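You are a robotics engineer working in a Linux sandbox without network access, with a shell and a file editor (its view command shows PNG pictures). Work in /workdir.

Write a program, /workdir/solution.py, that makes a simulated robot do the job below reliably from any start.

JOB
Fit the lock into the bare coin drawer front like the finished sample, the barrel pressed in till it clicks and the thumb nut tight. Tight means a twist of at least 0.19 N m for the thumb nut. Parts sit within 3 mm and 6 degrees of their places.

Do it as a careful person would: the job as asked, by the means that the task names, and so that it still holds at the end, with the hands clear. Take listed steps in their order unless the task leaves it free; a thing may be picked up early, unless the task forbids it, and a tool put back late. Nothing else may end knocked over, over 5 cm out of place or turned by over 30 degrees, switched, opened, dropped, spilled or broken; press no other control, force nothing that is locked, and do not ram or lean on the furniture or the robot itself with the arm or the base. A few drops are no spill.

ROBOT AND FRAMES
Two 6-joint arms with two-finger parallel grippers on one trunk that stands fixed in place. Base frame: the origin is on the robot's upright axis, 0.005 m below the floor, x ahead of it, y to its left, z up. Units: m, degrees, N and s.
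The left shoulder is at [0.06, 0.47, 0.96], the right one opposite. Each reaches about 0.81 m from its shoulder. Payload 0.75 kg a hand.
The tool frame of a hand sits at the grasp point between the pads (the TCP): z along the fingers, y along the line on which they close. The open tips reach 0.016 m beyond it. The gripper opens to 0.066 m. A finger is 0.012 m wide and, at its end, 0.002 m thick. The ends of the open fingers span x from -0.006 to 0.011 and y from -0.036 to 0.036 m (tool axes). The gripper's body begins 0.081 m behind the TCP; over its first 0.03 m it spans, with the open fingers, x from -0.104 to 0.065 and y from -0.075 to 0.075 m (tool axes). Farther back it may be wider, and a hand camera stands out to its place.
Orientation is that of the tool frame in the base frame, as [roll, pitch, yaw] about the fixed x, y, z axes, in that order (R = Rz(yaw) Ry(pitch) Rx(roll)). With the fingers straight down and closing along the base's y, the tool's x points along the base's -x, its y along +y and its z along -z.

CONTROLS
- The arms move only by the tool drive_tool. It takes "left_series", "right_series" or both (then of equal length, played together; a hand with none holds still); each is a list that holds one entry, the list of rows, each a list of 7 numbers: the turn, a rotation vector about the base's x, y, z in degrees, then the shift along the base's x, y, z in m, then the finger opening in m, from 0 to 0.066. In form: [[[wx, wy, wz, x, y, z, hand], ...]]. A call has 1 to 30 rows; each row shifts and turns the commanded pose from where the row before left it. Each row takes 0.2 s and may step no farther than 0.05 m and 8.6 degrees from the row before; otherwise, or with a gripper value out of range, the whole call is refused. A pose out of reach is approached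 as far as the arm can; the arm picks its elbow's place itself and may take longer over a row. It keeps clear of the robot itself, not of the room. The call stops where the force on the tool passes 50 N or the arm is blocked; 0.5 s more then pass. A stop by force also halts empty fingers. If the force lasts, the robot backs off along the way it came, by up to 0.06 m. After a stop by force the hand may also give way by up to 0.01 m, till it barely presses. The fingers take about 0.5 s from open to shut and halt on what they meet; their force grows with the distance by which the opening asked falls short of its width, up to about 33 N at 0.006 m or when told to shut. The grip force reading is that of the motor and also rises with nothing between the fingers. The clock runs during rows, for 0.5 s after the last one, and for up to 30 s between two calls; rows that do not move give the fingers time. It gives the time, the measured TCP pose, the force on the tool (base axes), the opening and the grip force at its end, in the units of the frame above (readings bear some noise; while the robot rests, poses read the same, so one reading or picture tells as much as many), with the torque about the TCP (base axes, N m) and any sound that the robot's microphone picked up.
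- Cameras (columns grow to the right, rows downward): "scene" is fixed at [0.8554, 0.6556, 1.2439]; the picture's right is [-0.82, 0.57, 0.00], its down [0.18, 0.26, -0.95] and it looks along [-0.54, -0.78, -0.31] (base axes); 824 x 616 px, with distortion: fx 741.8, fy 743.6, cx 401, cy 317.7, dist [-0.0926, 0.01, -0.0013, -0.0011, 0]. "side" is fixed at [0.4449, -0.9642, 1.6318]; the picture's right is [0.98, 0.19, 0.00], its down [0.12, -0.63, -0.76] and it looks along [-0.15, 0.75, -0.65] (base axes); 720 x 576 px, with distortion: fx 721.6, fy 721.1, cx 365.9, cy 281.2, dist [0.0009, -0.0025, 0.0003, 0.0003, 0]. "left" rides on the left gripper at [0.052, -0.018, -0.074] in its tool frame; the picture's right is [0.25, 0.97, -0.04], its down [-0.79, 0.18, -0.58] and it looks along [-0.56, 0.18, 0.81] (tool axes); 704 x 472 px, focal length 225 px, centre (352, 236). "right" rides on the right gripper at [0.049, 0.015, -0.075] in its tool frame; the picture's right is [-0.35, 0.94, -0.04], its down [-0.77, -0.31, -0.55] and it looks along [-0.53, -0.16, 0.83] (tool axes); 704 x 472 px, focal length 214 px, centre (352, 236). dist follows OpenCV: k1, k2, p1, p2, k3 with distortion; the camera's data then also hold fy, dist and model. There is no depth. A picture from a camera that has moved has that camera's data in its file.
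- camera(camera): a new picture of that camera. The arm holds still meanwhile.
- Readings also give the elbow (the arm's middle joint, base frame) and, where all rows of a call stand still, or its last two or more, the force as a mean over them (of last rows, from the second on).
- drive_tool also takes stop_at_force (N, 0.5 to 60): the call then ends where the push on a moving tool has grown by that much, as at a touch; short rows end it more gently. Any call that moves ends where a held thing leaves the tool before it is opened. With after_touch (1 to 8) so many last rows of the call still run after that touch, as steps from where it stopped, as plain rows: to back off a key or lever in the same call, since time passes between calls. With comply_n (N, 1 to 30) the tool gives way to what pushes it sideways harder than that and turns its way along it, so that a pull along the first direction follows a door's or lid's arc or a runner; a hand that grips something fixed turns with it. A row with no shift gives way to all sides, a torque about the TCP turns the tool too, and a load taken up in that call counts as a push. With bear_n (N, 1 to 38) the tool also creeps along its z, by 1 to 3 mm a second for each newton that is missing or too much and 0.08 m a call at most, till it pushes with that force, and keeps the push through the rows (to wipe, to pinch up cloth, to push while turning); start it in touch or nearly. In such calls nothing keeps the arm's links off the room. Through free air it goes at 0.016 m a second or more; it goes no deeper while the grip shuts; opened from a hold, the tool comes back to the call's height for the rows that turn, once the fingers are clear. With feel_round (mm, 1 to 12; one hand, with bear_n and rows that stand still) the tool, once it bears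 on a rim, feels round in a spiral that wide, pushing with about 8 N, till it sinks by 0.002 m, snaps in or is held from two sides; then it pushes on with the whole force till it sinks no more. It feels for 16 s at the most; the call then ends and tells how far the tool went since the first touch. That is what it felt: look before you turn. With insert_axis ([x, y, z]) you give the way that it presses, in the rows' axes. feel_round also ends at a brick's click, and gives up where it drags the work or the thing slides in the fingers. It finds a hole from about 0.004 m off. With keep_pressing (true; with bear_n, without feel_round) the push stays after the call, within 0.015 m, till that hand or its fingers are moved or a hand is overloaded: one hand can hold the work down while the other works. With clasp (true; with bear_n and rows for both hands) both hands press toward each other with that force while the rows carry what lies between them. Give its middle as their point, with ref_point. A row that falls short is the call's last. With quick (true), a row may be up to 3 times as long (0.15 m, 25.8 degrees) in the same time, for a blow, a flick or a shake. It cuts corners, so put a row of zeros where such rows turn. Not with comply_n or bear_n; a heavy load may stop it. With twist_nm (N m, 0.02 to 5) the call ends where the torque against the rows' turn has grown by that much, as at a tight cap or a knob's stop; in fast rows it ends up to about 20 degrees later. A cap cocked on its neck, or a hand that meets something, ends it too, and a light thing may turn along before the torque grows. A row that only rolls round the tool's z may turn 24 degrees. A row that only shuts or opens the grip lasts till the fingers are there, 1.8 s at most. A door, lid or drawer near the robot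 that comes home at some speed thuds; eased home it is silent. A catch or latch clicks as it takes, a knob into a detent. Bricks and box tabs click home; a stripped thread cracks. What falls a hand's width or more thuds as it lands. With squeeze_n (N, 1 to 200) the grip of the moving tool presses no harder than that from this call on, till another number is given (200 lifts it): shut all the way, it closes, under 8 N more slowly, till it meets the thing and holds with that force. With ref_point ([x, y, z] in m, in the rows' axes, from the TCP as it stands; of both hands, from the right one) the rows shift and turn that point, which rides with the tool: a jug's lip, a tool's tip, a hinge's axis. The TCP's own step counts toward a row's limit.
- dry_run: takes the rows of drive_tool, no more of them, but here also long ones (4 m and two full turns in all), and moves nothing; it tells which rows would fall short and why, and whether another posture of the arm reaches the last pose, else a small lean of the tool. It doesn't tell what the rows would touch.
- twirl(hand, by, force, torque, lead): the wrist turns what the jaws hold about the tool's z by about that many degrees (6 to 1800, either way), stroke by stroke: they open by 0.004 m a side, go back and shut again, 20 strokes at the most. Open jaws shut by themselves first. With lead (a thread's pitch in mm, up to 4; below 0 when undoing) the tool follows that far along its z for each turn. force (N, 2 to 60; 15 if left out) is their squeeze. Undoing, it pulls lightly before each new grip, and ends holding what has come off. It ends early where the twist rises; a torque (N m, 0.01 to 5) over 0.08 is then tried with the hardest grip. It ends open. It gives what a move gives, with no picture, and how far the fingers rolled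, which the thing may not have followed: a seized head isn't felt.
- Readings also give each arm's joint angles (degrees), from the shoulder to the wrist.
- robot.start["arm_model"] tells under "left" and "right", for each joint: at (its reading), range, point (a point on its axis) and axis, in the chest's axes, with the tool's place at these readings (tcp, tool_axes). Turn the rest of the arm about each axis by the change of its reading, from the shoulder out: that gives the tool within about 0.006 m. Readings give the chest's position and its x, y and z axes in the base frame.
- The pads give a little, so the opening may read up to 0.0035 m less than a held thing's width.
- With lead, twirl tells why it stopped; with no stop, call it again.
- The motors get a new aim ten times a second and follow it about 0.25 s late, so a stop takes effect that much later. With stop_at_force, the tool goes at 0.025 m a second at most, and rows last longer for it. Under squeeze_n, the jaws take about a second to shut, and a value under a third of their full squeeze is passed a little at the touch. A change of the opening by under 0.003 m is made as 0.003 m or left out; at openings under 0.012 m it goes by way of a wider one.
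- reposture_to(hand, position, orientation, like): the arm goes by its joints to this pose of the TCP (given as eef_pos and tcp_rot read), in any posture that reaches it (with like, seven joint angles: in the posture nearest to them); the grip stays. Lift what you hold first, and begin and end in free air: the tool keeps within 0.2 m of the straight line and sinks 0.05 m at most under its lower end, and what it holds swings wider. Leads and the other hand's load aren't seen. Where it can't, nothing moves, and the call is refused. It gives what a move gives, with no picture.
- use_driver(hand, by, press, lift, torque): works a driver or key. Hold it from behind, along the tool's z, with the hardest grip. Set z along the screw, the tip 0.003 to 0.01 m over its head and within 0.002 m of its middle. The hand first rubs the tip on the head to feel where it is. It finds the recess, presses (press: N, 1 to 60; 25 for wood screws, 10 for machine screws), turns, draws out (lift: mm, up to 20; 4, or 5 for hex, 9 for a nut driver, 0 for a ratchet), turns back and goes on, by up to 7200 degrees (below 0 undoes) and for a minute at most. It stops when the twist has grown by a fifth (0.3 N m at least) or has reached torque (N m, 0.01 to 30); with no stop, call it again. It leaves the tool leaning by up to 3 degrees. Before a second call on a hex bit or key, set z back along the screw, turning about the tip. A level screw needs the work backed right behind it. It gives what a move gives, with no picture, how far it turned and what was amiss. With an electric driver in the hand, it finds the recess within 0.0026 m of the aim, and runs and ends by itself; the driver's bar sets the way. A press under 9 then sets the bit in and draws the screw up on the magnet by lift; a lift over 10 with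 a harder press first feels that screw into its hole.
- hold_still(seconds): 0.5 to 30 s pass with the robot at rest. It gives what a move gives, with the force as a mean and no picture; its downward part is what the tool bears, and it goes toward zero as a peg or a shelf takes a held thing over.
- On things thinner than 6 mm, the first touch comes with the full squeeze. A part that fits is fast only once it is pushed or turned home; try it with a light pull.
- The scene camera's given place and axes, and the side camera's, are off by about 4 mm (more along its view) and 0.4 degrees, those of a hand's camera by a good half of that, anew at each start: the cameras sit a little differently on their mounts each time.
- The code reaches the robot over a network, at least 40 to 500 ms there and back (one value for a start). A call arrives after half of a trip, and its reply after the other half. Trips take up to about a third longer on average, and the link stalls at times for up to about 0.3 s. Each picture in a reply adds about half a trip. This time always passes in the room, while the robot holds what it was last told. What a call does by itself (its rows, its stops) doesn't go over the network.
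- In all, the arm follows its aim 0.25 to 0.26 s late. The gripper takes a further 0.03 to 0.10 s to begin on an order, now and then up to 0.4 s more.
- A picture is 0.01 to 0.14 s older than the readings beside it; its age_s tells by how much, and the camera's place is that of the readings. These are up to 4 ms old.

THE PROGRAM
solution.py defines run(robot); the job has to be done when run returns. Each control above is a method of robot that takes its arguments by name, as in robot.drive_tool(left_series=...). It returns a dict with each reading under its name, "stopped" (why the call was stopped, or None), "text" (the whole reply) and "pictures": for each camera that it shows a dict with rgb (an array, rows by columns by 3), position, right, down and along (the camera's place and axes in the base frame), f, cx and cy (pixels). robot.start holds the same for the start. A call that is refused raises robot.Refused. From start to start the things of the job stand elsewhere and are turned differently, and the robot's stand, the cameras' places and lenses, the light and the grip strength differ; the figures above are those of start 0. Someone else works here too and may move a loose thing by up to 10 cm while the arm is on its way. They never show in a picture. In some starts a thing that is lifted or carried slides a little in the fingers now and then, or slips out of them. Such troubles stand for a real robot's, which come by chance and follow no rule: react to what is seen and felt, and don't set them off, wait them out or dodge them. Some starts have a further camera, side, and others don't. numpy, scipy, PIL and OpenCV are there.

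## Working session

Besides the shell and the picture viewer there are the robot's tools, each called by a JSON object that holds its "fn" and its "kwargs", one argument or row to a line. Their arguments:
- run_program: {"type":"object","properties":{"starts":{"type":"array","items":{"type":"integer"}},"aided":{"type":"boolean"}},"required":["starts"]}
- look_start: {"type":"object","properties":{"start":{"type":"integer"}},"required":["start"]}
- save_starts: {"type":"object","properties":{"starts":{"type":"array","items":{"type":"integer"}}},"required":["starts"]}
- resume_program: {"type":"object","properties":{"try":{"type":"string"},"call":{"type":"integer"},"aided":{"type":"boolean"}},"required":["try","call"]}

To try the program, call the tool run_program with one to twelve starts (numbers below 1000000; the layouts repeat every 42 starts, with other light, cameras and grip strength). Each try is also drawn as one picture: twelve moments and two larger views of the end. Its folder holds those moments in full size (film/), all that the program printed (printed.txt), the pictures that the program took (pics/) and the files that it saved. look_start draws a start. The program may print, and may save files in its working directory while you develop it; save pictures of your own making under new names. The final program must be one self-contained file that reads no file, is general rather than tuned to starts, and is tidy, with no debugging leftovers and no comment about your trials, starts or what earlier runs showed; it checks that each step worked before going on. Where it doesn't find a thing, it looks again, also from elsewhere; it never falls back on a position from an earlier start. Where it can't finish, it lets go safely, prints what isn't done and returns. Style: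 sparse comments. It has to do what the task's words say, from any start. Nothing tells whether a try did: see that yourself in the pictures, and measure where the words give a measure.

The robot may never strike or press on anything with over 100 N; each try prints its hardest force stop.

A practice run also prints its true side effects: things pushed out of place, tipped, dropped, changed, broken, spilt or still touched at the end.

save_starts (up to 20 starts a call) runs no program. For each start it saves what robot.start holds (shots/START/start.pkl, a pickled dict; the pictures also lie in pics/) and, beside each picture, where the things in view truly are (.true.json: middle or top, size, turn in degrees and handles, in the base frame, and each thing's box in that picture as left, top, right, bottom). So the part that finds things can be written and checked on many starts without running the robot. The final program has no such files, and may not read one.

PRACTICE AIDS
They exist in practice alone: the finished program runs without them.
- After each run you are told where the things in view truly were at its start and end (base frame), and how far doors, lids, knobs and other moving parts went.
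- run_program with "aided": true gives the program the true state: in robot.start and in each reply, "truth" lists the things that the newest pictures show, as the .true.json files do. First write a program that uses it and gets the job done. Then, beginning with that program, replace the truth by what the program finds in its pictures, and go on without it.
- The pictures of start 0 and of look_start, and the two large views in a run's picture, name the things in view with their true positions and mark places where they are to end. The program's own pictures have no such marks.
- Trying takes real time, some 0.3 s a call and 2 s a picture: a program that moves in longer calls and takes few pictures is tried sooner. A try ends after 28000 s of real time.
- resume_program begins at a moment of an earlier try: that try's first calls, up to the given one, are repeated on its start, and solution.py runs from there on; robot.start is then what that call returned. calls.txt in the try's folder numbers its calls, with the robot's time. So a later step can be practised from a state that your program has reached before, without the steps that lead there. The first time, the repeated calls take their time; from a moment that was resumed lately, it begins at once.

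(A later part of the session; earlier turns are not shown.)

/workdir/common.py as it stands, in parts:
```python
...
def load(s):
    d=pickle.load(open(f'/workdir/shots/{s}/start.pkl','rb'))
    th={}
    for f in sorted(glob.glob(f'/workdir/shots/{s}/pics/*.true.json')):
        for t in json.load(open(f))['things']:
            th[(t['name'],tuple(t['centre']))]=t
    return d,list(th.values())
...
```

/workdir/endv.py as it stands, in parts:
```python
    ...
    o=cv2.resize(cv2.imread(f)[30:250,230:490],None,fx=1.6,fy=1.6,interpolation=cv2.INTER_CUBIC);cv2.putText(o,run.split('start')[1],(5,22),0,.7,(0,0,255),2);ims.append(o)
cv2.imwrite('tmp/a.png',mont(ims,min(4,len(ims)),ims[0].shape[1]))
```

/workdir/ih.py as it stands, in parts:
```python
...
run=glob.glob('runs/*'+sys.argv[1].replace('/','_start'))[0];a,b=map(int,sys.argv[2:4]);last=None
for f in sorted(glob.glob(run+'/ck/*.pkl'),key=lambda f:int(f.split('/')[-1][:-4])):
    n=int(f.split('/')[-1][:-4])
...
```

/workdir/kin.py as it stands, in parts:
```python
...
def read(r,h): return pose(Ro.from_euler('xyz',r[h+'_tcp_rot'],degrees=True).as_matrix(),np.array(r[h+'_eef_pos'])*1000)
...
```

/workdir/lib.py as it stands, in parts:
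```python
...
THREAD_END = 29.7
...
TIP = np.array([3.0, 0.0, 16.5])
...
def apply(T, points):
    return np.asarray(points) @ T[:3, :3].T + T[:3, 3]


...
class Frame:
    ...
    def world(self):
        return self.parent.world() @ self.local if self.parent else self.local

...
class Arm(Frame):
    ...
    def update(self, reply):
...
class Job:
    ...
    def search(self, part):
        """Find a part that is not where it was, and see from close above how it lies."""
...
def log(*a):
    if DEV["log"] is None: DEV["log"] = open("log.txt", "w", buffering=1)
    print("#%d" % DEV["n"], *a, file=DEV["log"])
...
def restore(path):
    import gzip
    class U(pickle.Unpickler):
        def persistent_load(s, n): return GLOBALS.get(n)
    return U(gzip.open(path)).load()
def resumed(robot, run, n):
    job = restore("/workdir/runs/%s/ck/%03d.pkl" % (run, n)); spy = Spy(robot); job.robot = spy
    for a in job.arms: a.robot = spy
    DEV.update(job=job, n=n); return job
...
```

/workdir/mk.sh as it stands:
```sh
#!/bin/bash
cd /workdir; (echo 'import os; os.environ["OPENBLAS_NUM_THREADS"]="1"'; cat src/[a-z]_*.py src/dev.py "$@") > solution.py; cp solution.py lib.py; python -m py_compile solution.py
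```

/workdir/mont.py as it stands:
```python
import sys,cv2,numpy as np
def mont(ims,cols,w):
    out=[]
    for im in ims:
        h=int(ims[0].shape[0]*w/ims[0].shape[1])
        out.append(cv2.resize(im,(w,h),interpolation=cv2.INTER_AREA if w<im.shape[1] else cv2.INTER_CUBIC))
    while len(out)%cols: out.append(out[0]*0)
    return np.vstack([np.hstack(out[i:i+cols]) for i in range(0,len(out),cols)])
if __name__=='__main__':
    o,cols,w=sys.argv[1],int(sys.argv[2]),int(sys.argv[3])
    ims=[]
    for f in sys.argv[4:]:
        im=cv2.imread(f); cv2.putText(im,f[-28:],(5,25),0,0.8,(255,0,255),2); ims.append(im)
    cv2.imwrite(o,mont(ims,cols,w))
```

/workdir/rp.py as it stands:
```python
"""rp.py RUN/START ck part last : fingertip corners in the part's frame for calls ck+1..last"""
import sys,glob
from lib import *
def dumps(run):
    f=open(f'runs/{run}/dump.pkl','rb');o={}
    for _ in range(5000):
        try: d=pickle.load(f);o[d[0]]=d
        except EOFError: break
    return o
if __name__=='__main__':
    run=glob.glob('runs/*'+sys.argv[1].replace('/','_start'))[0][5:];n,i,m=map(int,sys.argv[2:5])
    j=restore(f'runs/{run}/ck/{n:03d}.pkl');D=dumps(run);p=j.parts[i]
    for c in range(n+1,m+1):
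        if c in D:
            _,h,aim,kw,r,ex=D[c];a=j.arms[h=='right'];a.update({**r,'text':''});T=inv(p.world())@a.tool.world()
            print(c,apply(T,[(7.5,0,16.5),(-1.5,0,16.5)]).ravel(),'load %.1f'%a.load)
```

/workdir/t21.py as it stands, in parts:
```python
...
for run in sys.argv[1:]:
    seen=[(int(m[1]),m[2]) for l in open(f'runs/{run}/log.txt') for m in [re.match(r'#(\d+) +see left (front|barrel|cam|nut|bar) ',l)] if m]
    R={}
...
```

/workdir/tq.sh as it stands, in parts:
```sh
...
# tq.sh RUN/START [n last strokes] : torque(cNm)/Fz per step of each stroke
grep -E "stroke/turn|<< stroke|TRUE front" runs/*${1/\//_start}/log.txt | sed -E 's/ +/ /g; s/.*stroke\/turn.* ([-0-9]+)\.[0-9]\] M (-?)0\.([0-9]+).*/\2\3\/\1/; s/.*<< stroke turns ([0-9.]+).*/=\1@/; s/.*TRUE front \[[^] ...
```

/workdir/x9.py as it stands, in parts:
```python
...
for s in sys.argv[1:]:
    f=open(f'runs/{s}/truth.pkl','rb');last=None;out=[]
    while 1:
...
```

{"fn": "run_program", "kwargs": {
  "starts": [158,160,162,163,164,165,166,167,183,146,126,133]
}}

```text
start 158: the program ran to its end; ended at 1046 s after 807 calls; force stops 0; side effects: none; picture: runs/037_start158/film.png
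truly, at the start (base frame, m): bare coin drawer front middle [0.434, 0.101, 0.868], turned -97.0 degrees; locking bar middle [0.397, -0.052, 0.875], turned -134.0 degrees; locking bar middle [0.468, -0.064, 0.875], turned 94.0 degrees; lock cam middle [0.452, -0.189, 0.876], turned 98.0 degrees; lock barrel middle [0.475, -0.146, 0.884], turned 86.0 degrees; thumb nut middle [0.429, -0.12, 0.871], turned 100.0 degrees; lock sample middle [0.381, 0.351, 0.887], turned -90.0 degrees; green parts tray middle [0.447, -0.111, 0.868], turned -84.0 degrees; room key card middle [0.621, 0.193, 0.861], turned 150.0 degrees; laundry token middle [0.623, 0.075, 0.865], turned -171.0 degrees; room key card middle [0.579, 0.33, 0.861], turned -73.0 degrees; dollar coin middle [0.622, 0.04, 0.865], turned 132.0 degrees; laundry token middle [0.622, -0.001, 0.865], turned 117.0 degrees; quarter coin middle [0.655, 0.08, 0.865], turned 109.0 degrees; quarter coin middle [0.655, 0.047, 0.865], turned 24.0 degrees; quarter coin middle [0.651, 0.014, 0.865], turned 147.0 degrees
truly, at the end (base frame, m): bare coin drawer front middle [0.432, 0.103, 0.868], turned -98.0 degrees; locking bar middle [0.411, 0.137, 0.882], turned 83.0 degrees; locking bar middle [0.455, 0.069, 0.882], turned -98.0 degrees; lock cam middle [0.433, 0.103, 0.886], turned -97.0 degrees; lock barrel middle [0.433, 0.103, 0.884], turned 171.0 degrees; thumb nut middle [0.433, 0.103, 0.896], turned -18.0 degrees; lock sample middle [0.381, 0.351, 0.887], turned -90.0 degrees; room key card middle [0.579, 0.33, 0.861], turned -73.0 degrees; green parts tray middle [0.446, -0.111, 0.868], turned -84.0 degrees; room key card middle [0.621, 0.193, 0.861], turned 150.0 degrees; dosing cup middle [0.695, 0.347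, 0.894], turned 62.0 degrees
The lock is fitted: the barrel clicked home and the nut took 0.43 N m.

start 160: the program ran to its end; ended at 1676 s after 1291 calls; force stops 0; side effects: none; picture: runs/037_start160/film.png
truly, at the start (base frame, m): bare coin drawer front middle [0.463, 0.13, 0.87], turned -132.0 degrees; locking bar middle [0.463, -0.078, 0.877], turned 88.0 degrees; locking bar middle [0.49, -0.058, 0.877], turned 92.0 degrees; lock cam middle [0.44, -0.194, 0.877], turned 74.0 degrees; lock barrel middle [0.467, -0.145, 0.886], turned 50.0 degrees; thumb nut middle [0.429, -0.136, 0.873], turned 70.0 degrees; green parts tray middle [0.461, -0.114, 0.869], turned -108.0 degrees; lock sample middle [0.491, 0.374, 0.89], turned -83.0 degrees; laundry token middle [0.638, -0.005, 0.867], turned 104.0 degrees; dollar coin middle [0.647, 0.036, 0.867], turned 119.0 degrees; laundry token middle [0.656, 0.071, 0.867], turned 176.0 degrees; laundry token middle [0.651, -0.032, 0.867], turned -115.0 degrees
truly, at the end (base frame, m): bare coin drawer front middle [0.46, 0.133, 0.87], turned -133.0 degrees; locking bar middle [0.461, 0.174, 0.885], turned 48.0 degrees; locking bar middle [0.458, 0.091, 0.885], turned -133.0 degrees; lock cam middle [0.46, 0.132, 0.888], turned -133.0 degrees; lock barrel middle [0.46, 0.133, 0.886], turned 46.0 degrees; thumb nut middle [0.46, 0.133, 0.899], turned -8.0 degrees; lock sample middle [0.491, 0.374, 0.89], turned -83.0 degrees; green parts tray middle [0.465, -0.117, 0.869], turned -109.0 degrees; room key card middle [0.649, 0.407, 0.862], turned -123.0 degrees
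The lock is fitted: the barrel clicked home and the nut took 0.48 N m.

start 162: the program ran to its end; ended at 1776 s after 1024 calls; force stops 0; side effects: none; picture: runs/037_start162/film.png
truly, at the start (base frame, m): bare coin drawer front middle [0.408, 0.139, 0.86], turned -108.0 degrees; locking bar middle [0.374, -0.093, 0.866], turned 111.0 degrees; locking bar middle [0.409, -0.093, 0.866], turned -84.0 degrees; lock cam middle [0.379, -0.21, 0.866], turned 82.0 degrees; lock barrel middle [0.415, -0.163, 0.876], turned 4.0 degrees; thumb nut middle [0.357, -0.161, 0.862], turned -145.0 degrees; green parts tray middle [0.39, -0.136, 0.858], turned -95.0 degrees; lock sample middle [0.432, 0.314, 0.88], turned -108.0 degrees; laundry token middle [0.578, -0.03, 0.856], turned 109.0 degrees; laundry token middle [0.588, -0.081, 0.856], turned 103.0 degrees; laundry token middle [0.593, -0.053, 0.856], turned -111.0 degrees; dollar coin middle [0.584, 0.006, 0.856], turned 123.0 degrees; quarter coin middle [0.608, -0.021, 0.856], turned 139.0 degrees; laundry token middle [0.59, 0.038, 0.856], turned -179.0 degrees; room key card middle [0.566, 0.235, 0.852], turned -139.0 degrees; laundry token middle [0.628, -0.081, 0.856], turned -42.0 degrees
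truly, at the end (base frame, m): bare coin drawer front middle [0.415, 0.139, 0.86], turned -162.0 degrees; locking bar middle [0.437, 0.175, 0.874], turned 18.0 degrees; locking bar middle [0.392, 0.102, 0.874], turned -162.0 degrees; lock cam middle [0.415, 0.139, 0.878], turned 17.0 degrees; lock barrel middle [0.415, 0.139, 0.876], turned 107.0 degrees; thumb nut middle [0.415, 0.139, 0.889], turned -33.0 degrees; lock sample middle [0.432, 0.314, 0.88], turned -108.0 degrees; green parts tray middle [0.39, -0.136, 0.858], turned -95.0 degrees; room key card middle [0.566, 0.235, 0.852], turned -139.0 degrees; room key card middle [0.602, 0.365, 0.852], turned -97.0 degrees; lint brush middle [0.656, 0.22, 0.869], turned 117.0 degrees
The barrel fell from the fingers and has to be taken again.
The barrel fell from the fingers and has to be taken again.
The bar fell from the fingers and has to be taken again.
The lock is fitted: the barrel clicked home and the nut took 0.44 N m.

start 163: the program ran to its end; ended at 950 s after 838 calls; force stops 0; side effects: none; picture: runs/037_start163/film.png
truly, at the start (base frame, m): bare coin drawer front middle [0.461, 0.109, 0.876], turned -65.0 degrees; locking bar middle [0.448, -0.076, 0.882], turned 90.0 degrees; locking bar middle [0.515, -0.078, 0.882], turned -96.0 degrees; lock cam middle [0.474, -0.2, 0.882], turned -83.0 degrees; lock barrel middle [0.497, -0.158, 0.891], turned 125.0 degrees; thumb nut middle [0.432, -0.168, 0.878], turned 0.0 degrees; lock sample middle [0.424, 0.299, 0.895], turned -109.0 degrees; green parts tray middle [0.474, -0.125, 0.875], turned -89.0 degrees
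truly, at the end (base frame, m): 
The lock is fitted: the barrel clicked home and the nut took 0.42 N m.

start 164: the program ran to its end; ended at 1008 s after 838 calls; force stops 0; side effects: none; picture: runs/037_start164/film.png
truly, at the start (base frame, m): bare coin drawer front middle [0.417, 0.179, 0.871], turned -85.0 degrees; locking bar middle [0.388, -0.056, 0.877], turned 28.0 degrees; locking bar middle [0.453, -0.065, 0.877], turned -92.0 degrees; lock cam middle [0.403, -0.181, 0.878], turned 106.0 degrees; lock barrel middle [0.438, -0.136, 0.887], turned -167.0 degrees; thumb nut middle [0.351, -0.119, 0.874], turned 128.0 degrees; green parts tray middle [0.416, -0.103, 0.87], turned -97.0 degrees; lock sample middle [0.422, 0.369, 0.89], turned -82.0 degrees; laundry token middle [0.578, -0.043, 0.868], turned 86.0 degrees; dollar coin middle [0.601, 0.05, 0.868], turned 107.0 degrees; laundry token middle [0.585, 0.014, 0.868], turned 92.0 degrees; laundry token middle [0.616, 0.082, 0.868], turned 164.0 degrees; room key card middle [0.6, 0.317, 0.863], turned -130.0 degrees; laundry token middle [0.591, -0.015, 0.868], turned -127.0 degrees; room key card middle [0.637, 0.237, 0.863], turned -27.0 degrees; laundry token middle [0.613, -0.053, 0.868], turned -59.0 degrees
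truly, at the end (base frame, m): bare coin drawer front middle [0.416, 0.18, 0.871], turned -85.0 degrees; locking bar middle [0.387, 0.208, 0.885], turned 95.0 degrees; locking bar middle [0.445, 0.15, 0.885], turned -86.0 degrees; lock cam middle [0.417, 0.179, 0.889], turned -87.0 degrees; lock barrel middle [0.416, 0.179, 0.887], turned -88.0 degrees; thumb nut middle [0.417, 0.179, 0.899], turned -8.0 degrees; lock sample middle [0.422, 0.369, 0.89], turned -82.0 degrees; green parts tray middle [0.416, -0.107, 0.87], turned -97.0 degrees; room key card middle [0.6, 0.317, 0.863], turned -130.0 degrees; room key card middle [0.637, 0.237, 0.863], turned -27.0 degrees
The bar fell from the fingers and has to be taken again.
The lock is fitted: the barrel clicked home and the nut took 0.43 N m.

start 165: the program ran to its end; ended at 1421 s after 1140 calls; force stops 0; side effects: none; picture: runs/037_start165/film.png
truly, at the start (base frame, m): bare coin drawer front middle [0.401, 0.122, 0.873], turned -66.0 degrees; locking bar middle [0.395, -0.041, 0.879], turned 32.0 degrees; locking bar middle [0.447, -0.041, 0.879], turned 89.0 degrees; lock cam middle [0.444, -0.196, 0.88], turned 105.0 degrees; lock barrel middle [0.48, -0.126, 0.888], turned 111.0 degrees; thumb nut middle [0.391, -0.149, 0.876], turned 12.0 degrees; room key card middle [0.534, 0.177, 0.866], turned 97.0 degrees; lock sample middle [0.427, 0.368, 0.891], turned -112.0 degrees; laundry token middle [0.603, 0.064, 0.87], turned 178.0 degrees; green parts tray middle [0.43, -0.114, 0.872], turned -84.0 degrees; dollar coin middle [0.595, 0.029, 0.87], turned 120.0 degrees; laundry token middle [0.588, -0.013, 0.87], turned 106.0 degrees; lint brush middle [0.65,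 0.226, 0.884], turned 47.0 degrees; quarter coin middle [0.633, 0.063, 0.87], turned 98.0 degrees; room key card middle [0.594, 0.358, 0.866], turned -100.0 degrees; quarter coin middle [0.628, 0.03, 0.87], turned 13.0 degrees
truly, at the end (base frame, m): bare coin drawer front middle [0.395, 0.13, 0.873], turned -98.0 degrees; locking bar middle [0.374, 0.163, 0.886], turned 82.0 degrees; locking bar middle [0.415, 0.097, 0.886], turned -98.0 degrees; lock cam middle [0.394, 0.13, 0.89], turned -99.0 degrees; lock barrel middle [0.395, 0.13, 0.888], turned 171.0 degrees; thumb nut middle [0.395, 0.13, 0.899], turned -102.0 degrees; lock sample middle [0.427, 0.368, 0.891], turned -112.0 degrees; green parts tray middle [0.43, -0.114, 0.872], turned -84.0 degrees; room key card middle [0.594, 0.358, 0.866], turned -100.0 degrees; room key card middle [0.534, 0.177, 0.866], turned 97.0 degrees; lint brush middle [0.65, 0.226, 0.884], turned 47.0 degrees
The bar fell from the fingers and has to be taken again.
The bar fell from the fingers and has to be taken again.
The bar fell from the fingers and has to be taken again.
The bar fell from the fingers and has to be taken again.
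The lock is fitted: the barrel clicked home and the nut took 0.42 N m.

start 166: the program ran to its end; ended at 917 s after 725 calls; force stops 0; side effects: none; picture: runs/037_start166/film.png
truly, at the start (base frame, m): bare coin drawer front middle [0.376, 0.193, 0.868], turned -108.0 degrees; locking bar middle [0.352, 0.011, 0.874], turned 14.0 degrees; locking bar middle [0.42, 0.006, 0.874], turned -67.0 degrees; lock cam middle [0.401, -0.12, 0.875], turned -53.0 degrees; lock barrel middle [0.41, -0.062, 0.883], turned 96.0 degrees; thumb nut middle [0.358, -0.042, 0.87], turned -26.0 degrees; green parts tray middle [0.391, -0.049, 0.867], turned -85.0 degrees; lock sample middle [0.378, 0.388, 0.886], turned -60.0 degrees; laundry token middle [0.579, 0.137, 0.864], turned -177.0 degrees; dollar coin middle [0.576, 0.102, 0.864], turned 126.0 degrees; room key card middle [0.574, 0.255, 0.86], turned 94.0 degrees; laundry token middle [0.573, 0.061, 0.864], turned 111.0 degrees; quarter coin middle [0.607, 0.139, 0.864], turned 104.0 degrees; quarter coin middle [0.605, 0.106, 0.864], turned 19.0 degrees; quarter coin middle [0.599, 0.072, 0.864], turned 141.0 degrees; laundry token middle [0.588, 0.036, 0.864], turned -108.0 degrees
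truly, at the end (base frame, m): bare coin drawer front middle [0.377, 0.188, 0.868], turned -108.0 degrees; locking bar middle [0.392, 0.153, 0.881], turned -108.0 degrees; locking bar middle [0.362, 0.224, 0.881], turned 71.0 degrees; lock cam middle [0.377, 0.188, 0.884], turned 71.0 degrees; lock barrel middle [0.377, 0.188, 0.882], turned 159.0 degrees; thumb nut middle [0.377, 0.188, 0.894], turned 102.0 degrees; lock sample middle [0.378, 0.388, 0.886], turned -60.0 degrees; room key card middle [0.533, 0.41, 0.86], turned -79.0 degrees; room key card middle [0.574, 0.255, 0.86], turned 94.0 degrees; dosing cup middle [0.618, 0.428, 0.893], turned 35.0 degrees; green parts tray middle [0.382, -0.038, 0.867], turned -84.0 degrees; lint brush middle [0.657, 0.302, 0.878], turned 130.0 degrees; laundry token middle [0.579, 0.137, 0.864], turned -177.0 degrees
The lock is fitted: the barrel clicked home and the nut took 0.41 N m.

start 167: the program ran to its end; ended at 1326 s after 1125 calls; force stops 0; side effects: none; picture: runs/037_start167/film.png
truly, at the start (base frame, m): bare coin drawer front middle [0.438, 0.14, 0.866], turned -111.0 degrees; locking bar middle [0.402, -0.047, 0.872], turned 136.0 degrees; locking bar middle [0.465, -0.039, 0.872], turned 94.0 degrees; lock cam middle [0.392, -0.191, 0.874], turned 83.0 degrees; lock barrel middle [0.433, -0.16, 0.881], turned 170.0 degrees; thumb nut middle [0.368, -0.114, 0.869], turned -119.0 degrees; green parts tray middle [0.409, -0.108, 0.866], turned -100.0 degrees; lock sample middle [0.458, 0.369, 0.884], turned -94.0 degrees; room key card middle [0.616, 0.241, 0.859], turned -72.0 degrees; laundry token middle [0.592, -0.019, 0.863], turned 85.0 degrees; dollar coin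 middle [0.611, 0.012, 0.863], turned 100.0 degrees; laundry token middle [0.581, -0.069, 0.863], turned 79.0 degrees; laundry token middle [0.629, 0.039, 0.863], turned 157.0 degrees; laundry token middle [0.596, -0.046, 0.863], turned -134.0 degrees; quarter coin middle [0.621, -0.021, 0.863], turned 115.0 degrees; quarter coin middle [0.64, 0.003, 0.863], turned -7.0 degrees
truly, at the end (base frame, m): bare coin drawer front middle [0.44, 0.139, 0.866], turned -111.0 degrees; locking bar middle [0.426, 0.175, 0.879], turned 70.0 degrees; locking bar middle [0.453, 0.103, 0.879], turned -111.0 degrees; lock cam middle [0.44, 0.139, 0.883], turned -109.0 degrees; lock barrel middle [0.44, 0.139, 0.881], turned -112.0 degrees; thumb nut middle [0.44, 0.139, 0.892], turned -46.0 degrees; lock sample middle [0.458, 0.369, 0.884], turned -94.0 degrees; green parts tray middle [0.416, -0.1, 0.866], turned -100.0 degrees; room key card middle [0.616, 0.241, 0.859], turned -72.0 degrees; room key card middle [0.643, 0.332, 0.859], turned -98.0 degrees
The bar fell from the fingers and has to be taken again.
The lock is fitted: the barrel clicked home and the nut took 0.47 N m.

start 183: the program ran to its end; ended at 1006 s after 860 calls; force stops 0; side effects: none; picture: runs/037_start183/film.png
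truly, at the start (base frame, m): bare coin drawer front middle [0.529, -0.02, 0.859], turned -117.0 degrees; locking bar middle [0.476, -0.175, 0.865], turned -74.0 degrees; locking bar middle [0.538, -0.189, 0.865], turned 82.0 degrees; lock cam middle [0.499, -0.327, 0.866], turned 84.0 degrees; lock barrel middle [0.521, -0.264, 0.874], turned 89.0 degrees; thumb nut middle [0.475, -0.248, 0.862], turned -136.0 degrees; green parts tray middle [0.514, -0.247, 0.858], turned -100.0 degrees; lock sample middle [0.53, 0.17, 0.877], turned -103.0 degrees; laundry token middle [0.67, -0.231, 0.856], turned 89.0 degrees; room key card middle [0.675, 0.011, 0.851], turned -138.0 degrees; laundry token middle [0.672, -0.179, 0.856], turned 95.0 degrees; laundry token middle [0.681, -0.205, 0.856], turned -124.0 degrees
truly, at the end (base frame, m): bare coin drawer front middle [0.451, 0.039, 0.859], turned -114.0 degrees; locking bar middle [0.461, 0.003, 0.872], turned -114.0 degrees; locking bar middle [0.44, 0.076, 0.872], turned 66.0 degrees; lock cam middle [0.451, 0.039, 0.876], turned -114.0 degrees; lock barrel middle [0.451, 0.04, 0.873], turned 65.0 degrees; thumb nut middle [0.451, 0.04, 0.885], turned -142.0 degrees; green parts tray middle [0.513, -0.247, 0.858], turned -100.0 degrees; lock sample middle [0.531, 0.173, 0.877], turned -105.0 degrees
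The lock is fitted: the barrel clicked home and the nut took 0.46 N m.

start 146: the program ran to its end; ended at 1179 s after 868 calls; force stops 0; side effects: none; picture: runs/037_start146/film.png
truly, at the start (base frame, m): bare coin drawer front middle [0.51, -0.021, 0.863], turned -103.0 degrees; locking bar middle [0.45, -0.184, 0.869], turned -48.0 degrees; locking bar middle [0.515, -0.192, 0.869], turned 92.0 degrees; lock cam middle [0.478, -0.327, 0.869], turned 67.0 degrees; lock barrel middle [0.515, -0.276, 0.878], turned -65.0 degrees; thumb nut middle [0.452, -0.243, 0.865], turned -68.0 degrees; green parts tray middle [0.487, -0.242, 0.862], turned -94.0 degrees; lock sample middle [0.534, 0.212, 0.882], turned -89.0 degrees; laundry token middle [0.673, -0.204, 0.859], turned 95.0 degrees; laundry token middle [0.67, -0.148, 0.859], turned 101.0 degrees; laundry token middle [0.681, -0.175, 0.859], turned -119.0 degrees; dollar coin middle [0.681, -0.109, 0.859], turned 115.0 degrees; laundry token middle [0.711, -0.21, 0.859], turned -50.0 degrees; quarter coin middle [0.7, -0.142, 0.859], turned 131.0 degrees
truly, at the end (base frame, m): bare coin drawer front middle [0.434, 0.068, 0.863], turned -144.0 degrees; locking bar middle [0.443, 0.108, 0.877], turned 37.0 degrees; locking bar middle [0.425, 0.028, 0.877], turned -144.0 degrees; lock cam middle [0.434, 0.068, 0.881], turned -144.0 degrees; lock barrel middle [0.434, 0.068, 0.878], turned -56.0 degrees; thumb nut middle [0.434, 0.068, 0.891], turned -104.0 degrees; green parts tray middle [0.487, -0.241, 0.862], turned -94.0 degrees; lock sample middle [0.534, 0.212, 0.882], turned -89.0 degrees
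The bar fell from the fingers and has to be taken again.
The bar fell from the fingers and has to be taken again.
The bar fell from the fingers and has to be taken again.
The lock is fitted: the barrel clicked home and the nut took 0.48 N m.

start 126: the program ran to its end; ended at 1364 s after 1055 calls; force stops 0; side effects: none; picture: runs/037_start126/film.png
truly, at the start (base frame, m): bare coin drawer front middle [0.503, 0.043, 0.874], turned -107.0 degrees; locking bar middle [0.425, -0.1, 0.88], turned -155.0 degrees; locking bar middle [0.498, -0.106, 0.88], turned 21.0 degrees; lock cam middle [0.448, -0.232, 0.881], turned -101.0 degrees; lock barrel middle [0.484, -0.156, 0.89], turned 2.0 degrees; thumb nut middle [0.44, -0.146, 0.877], turned -63.0 degrees; lock sample middle [0.506, 0.245, 0.894], turned -87.0 degrees; green parts tray middle [0.461, -0.154, 0.872], turned -100.0 degrees
truly, at the end (base frame, m): bare coin drawer front middle [0.438, 0.088, 0.874], turned -118.0 degrees; locking bar middle [0.428, 0.129, 0.888], turned 63.0 degrees; locking bar middle [0.448, 0.047, 0.888], turned -118.0 degrees; lock cam middle [0.438, 0.088, 0.893], turned 63.0 degrees; lock barrel middle [0.438, 0.088, 0.89], turned 61.0 degrees; thumb nut middle [0.439, 0.088, 0.903], turned -143.0 degrees; lock sample middle [0.506, 0.246, 0.894], turned -88.0 degrees; green parts tray middle [0.461, -0.154, 0.872], turned -100.0 degrees
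The barrel fell from the fingers and has to be taken again.
The cam fell from the fingers and has to be taken again.
The lock is fitted: the barrel clicked home and the nut took 0.42 N m.

start 133: the program ran to its end; ended at 1250 s after 887 calls; force stops 0; side effects: none; picture: runs/037_start133/film.png
truly, at the start (base frame, m): bare coin drawer front middle [0.472, -0.014, 0.862], turned -70.0 degrees; locking bar middle [0.4, -0.163, 0.868], turned 139.0 degrees; locking bar middle [0.453, -0.183, 0.868], turned -81.0 degrees; lock cam middle [0.408, -0.307, 0.869], turned -108.0 degrees; lock barrel middle [0.424, -0.259, 0.877], turned -99.0 degrees; thumb nut middle [0.392, -0.232, 0.864], turned 110.0 degrees; lock sample middle [0.422, 0.186, 0.881], turned -70.0 degrees; green parts tray middle [0.414, -0.228, 0.861], turned -96.0 degrees; room key card middle [0.596, 0.057, 0.854], turned -42.0 degrees; room key card middle [0.608, 0.174, 0.854], turned -145.0 degrees; laundry token middle [0.622, -0.064, 0.858], turned 177.0 degrees; laundry token middle [0.614, -0.194, 0.858], turned 99.0 degrees; dollar coin middle [0.614, -0.098, 0.858], turned 120.0 degrees; laundry token middle [0.607, -0.138, 0.858], turned 105.0 degrees; laundry token middle [0.62, -0.164, 0.858], turned -114.0 degrees; quarter coin middle [0.652, -0.066, 0.858], turned 98.0 degrees
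truly, at the end (base frame, m): bare coin drawer front middle [0.445, -0.035, 0.862], turned -73.0 degrees; locking bar middle [0.409, -0.01, 0.876], turned 107.0 degrees; locking bar middle [0.48, -0.06, 0.876], turned -72.0 degrees; lock cam middle [0.445, -0.036, 0.879], turned -81.0 degrees; lock barrel middle [0.445, -0.036, 0.877], turned -75.0 degrees; thumb nut middle [0.445, -0.036, 0.889], turned -132.0 degrees; green parts tray middle [0.412, -0.235, 0.861], turned -96.0 degrees; lock sample middle [0.422, 0.186, 0.881], turned -70.0 degrees; laundry token middle [0.614, -0.194, 0.858], turned 99.0 degrees; room key card middle [0.608, 0.174, 0.854], turned -145.0 degrees; laundry token middle [0.62, -0.164, 0.858], turned -114.0 degrees; laundry token middle [0.607, -0.138, 0.858], turned 105.0 degrees
Stopped: the bar does not look right. Still to do: fit the bar, check the lock against the sample
```

```bash
cd /workdir; ls runs/037_start133/pics/*.png | tail -14 | xargs -n1 basename | tr '\n' ' '; python - <<'E'
import glob,cv2,numpy as np
from mont import mont
fs=sorted(glob.glob('/workdir/runs/037_start133/pics/*.png'))[-12:]
ims=[]
for f in fs:
    o=cv2.resize(cv2.imread(f)[70:290,215:495],None,fx=1.5,fy=1.5,interpolation=cv2.INTER_CUBIC);cv2.putText(o,f.split('/')[-1][:-4],(5,22),0,.7,(0,0,255),2);ims.append(o)
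cv2.imwrite('tmp/a.png',mont(ims,4,ims[0].shape[1]))
E
```

```text
707_right.png 730_right.png 755_right.png 780_right.png 816_right.png 845_right.png 875_right.png 911_right.png 935_right.png 939_right.png 942_right.png 943_right.png 945_right.png 946_right.png 
```

View /workdir/tmp/a.png

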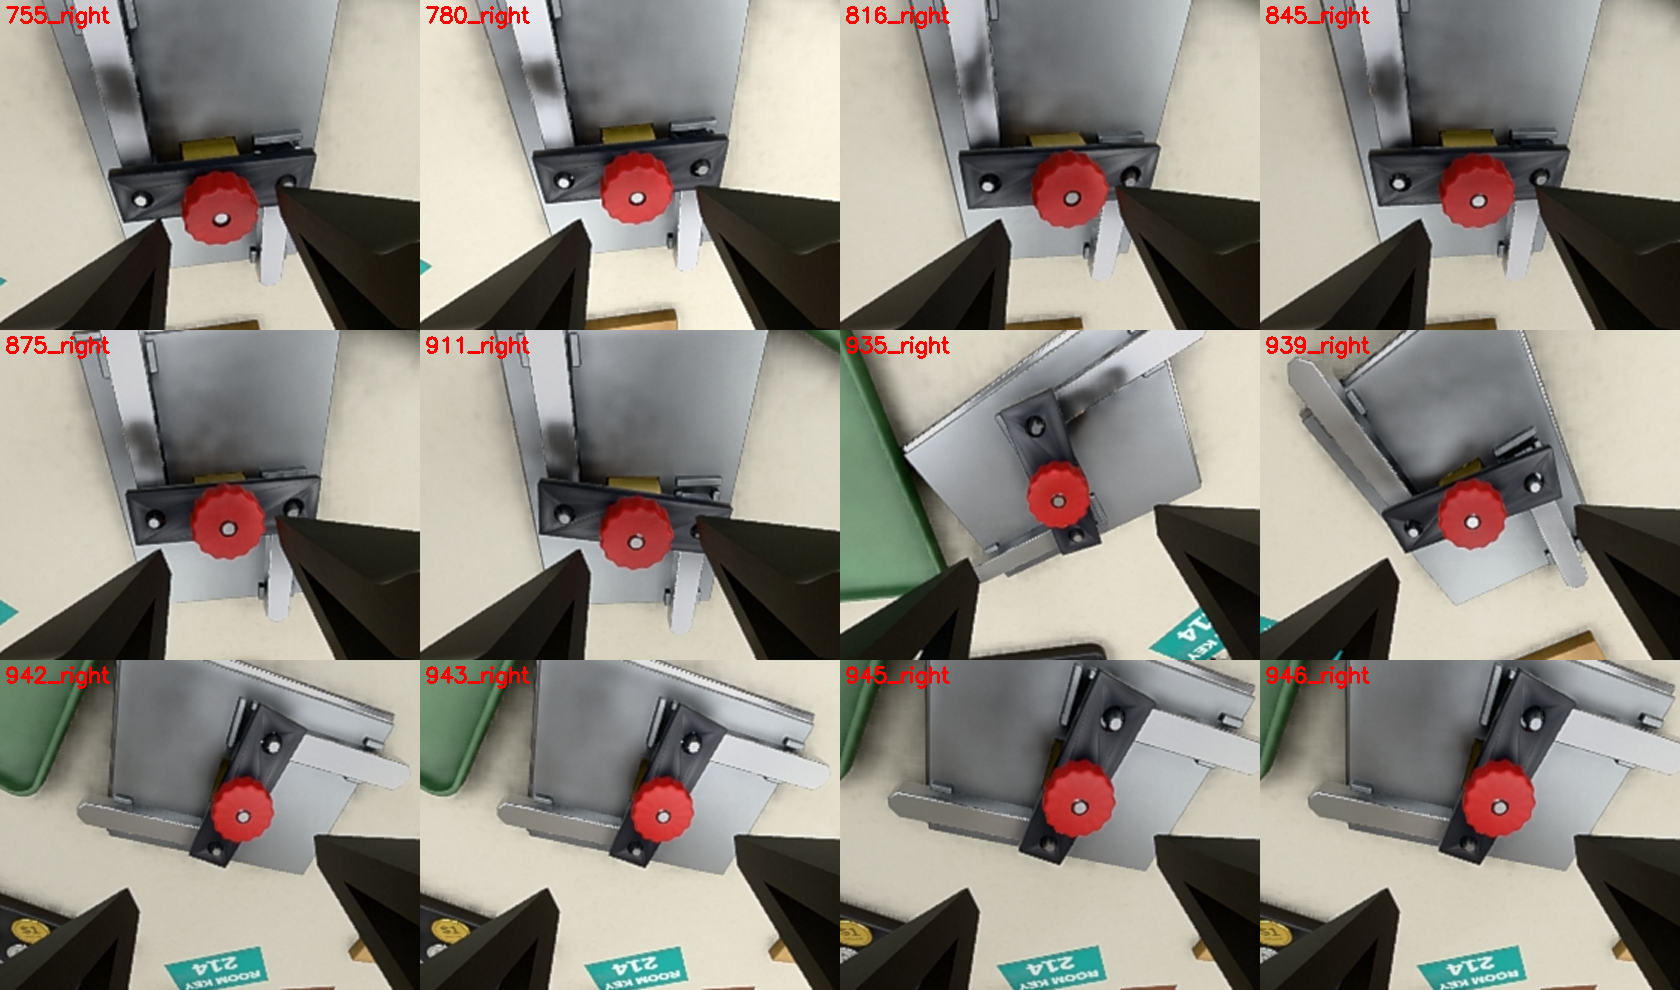

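```bash
cd /workdir; ./mk.sh; cp old/final_037.py solution.py; cat > tc.py <<'E'
"""tc.py RUN... : fingertip clearance over the cam in the last strokes"""
import sys,glob,re
from lib import *
import lib
from rp import dumps
lib.log=lambda *a:None
for a in sys.argv[1:]:
  for run in sorted(glob.glob('runs/*'+a.replace('/','_start')+('' if '/' in a else '_*'))):
    D=dumps(run[5:]);L=open(run+'/log.txt').read().split('\n');ns=[int(l.split()[0][1:]) for l in L if re.search('stroke/turn',l)]
    if not ns: continue
    cks=sorted(int(f.split('/')[-1][:-4]) for f in glob.glob(run+'/ck/*.pkl'));G={}
    for n in ns: G.setdefault(max(c for c in cks if c<n),[]).append(n)
    out=[]
    for c in sorted(G)[-int(os.environ.get('K',2)):]:
        job=restore(run+'/ck/%03d.pkl'%c);h=[];top=job.front.world()[2,3]+THREAD_END*job.scene.scale;tq=[]
        for n in [G[c][0]-1]+G[c]:
            _,hand,aim,kw,r,ex=D[n];arm=job.arms[hand=='right'];arm.update(dict(r,text=''));h.append(apply(arm.tool.world(),TIP+[(x,y,0) for x in(-4,4) for y in(-12,12)])[:,2].min()-top);tq.append(arm.torque)
        out.append('%.1f>%.1f(%d)'%(h[0],min(h),max(tq)*100))
    f=open(run+'/truth.pkl','rb');y={}
    while 1:
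        try:n,ts=pickle.load(f)
        except EOFError:break
        y.update({t['name']:t['yaw'] for t in ts})
    sk=(y['lock cam']-y['bare coin drawer front']+90)%180-90 if 'lock cam' in y else np.nan
    print(run[5:].replace('_start','/'),*out,'cam%.0f'%sk,end=' | ')
  print()
E
python tc.py 030 032 035 2>&1 | tail -5
```

```text
030/0 6.0>3.6(10) 5.2>0.0(38) cam-3 | 030/17 3.0>0.5(11) 4.9>-0.4(47) cam0 | 030/25 2.3>-16.7(38) 5.4>-4.3(39) cam-2 | 030/26 5.5>3.6(11) 4.5>4.2(44) cam1 | 030/31 4.5>4.0(27) 4.8>4.1(49) cam-2 | 030/32 6.2>4.9(10) 6.3>5.1(46) cam1 | 030/34 7.0>4.5(11) 6.1>4.0(52) cam-3 | 030/35 4.9>3.1(6) 3.4>-0.8(44) cam0 | 030/37 5.2>-20.7(34) 4.0>-4.5(39) cam-2 | 030/38 4.9>1.6(36) 4.7>4.6(46) cam-1 | 030/39 3.7>1.5(38) 6.4>4.9(38) cam0 | 030/7 3.7>2.2(43) 5.0>4.2(47) cam-1 | 
032/104 5.3>1.6(40) 5.0>4.3(43) cam0 | 032/141 5.1>2.8(7) 4.6>-0.9(40) cam-2 | 032/42 2.6>-0.1(15) 5.4>2.8(42) cam-1 | 032/49 6.3>4.7(9) 3.5>1.9(43) cam1 | 032/55 4.6>2.7(8) 4.1>1.7(42) cam-2 | 032/62 5.8>3.9(10) 6.4>3.1(45) cam0 | 032/63 6.8>4.4(10) 5.8>1.8(39) cam-2 | 032/65 5.1>3.8(8) 5.2>3.0(44) cam-1 | 032/77 5.6>3.5(7) 3.4>0.4(45) cam0 | 032/89 4.7>1.7(8) 4.5>0.8(42) cam-1 | 032/92 3.7>0.3(45) 6.0>4.0(46) cam-1 | 032/99 6.7>5.0(11) 3.8>2.2(40) cam-1 | 
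035/127 5.3>2.7(6) 3.7>-2.4(43) cam-1 | 035/128 5.0>2.6(7) 4.0>2.1(49) cam-1 | 035/129 5.4>3.6(13) 4.1>3.8(46) cam1 | 035/130 4.5>2.6(10) 6.0>2.5(46) cam0 | 035/132 2.6>-5.9(35) 3.2>1.5(41) cam0 | 035/135 1.9>-0.0(7) 2.8>0.8(40) cam-1 | 035/136 4.1>2.2(10) 1.0>-0.5(44) cam1 | 035/137 3.7>1.3(6) 4.1>1.3(45) cam-1 | 035/138 5.6>4.4(7) 7.0>5.5(46) cam0 | 035/140 5.6>4.2(5) 3.7>0.1(45) cam0 | 035/142 3.2>-1.2(29) 5.0>-1.9(42) cam-1 | 035/143 5.2>3.2(13) 3.4>2.4(48) cam1 | 
```

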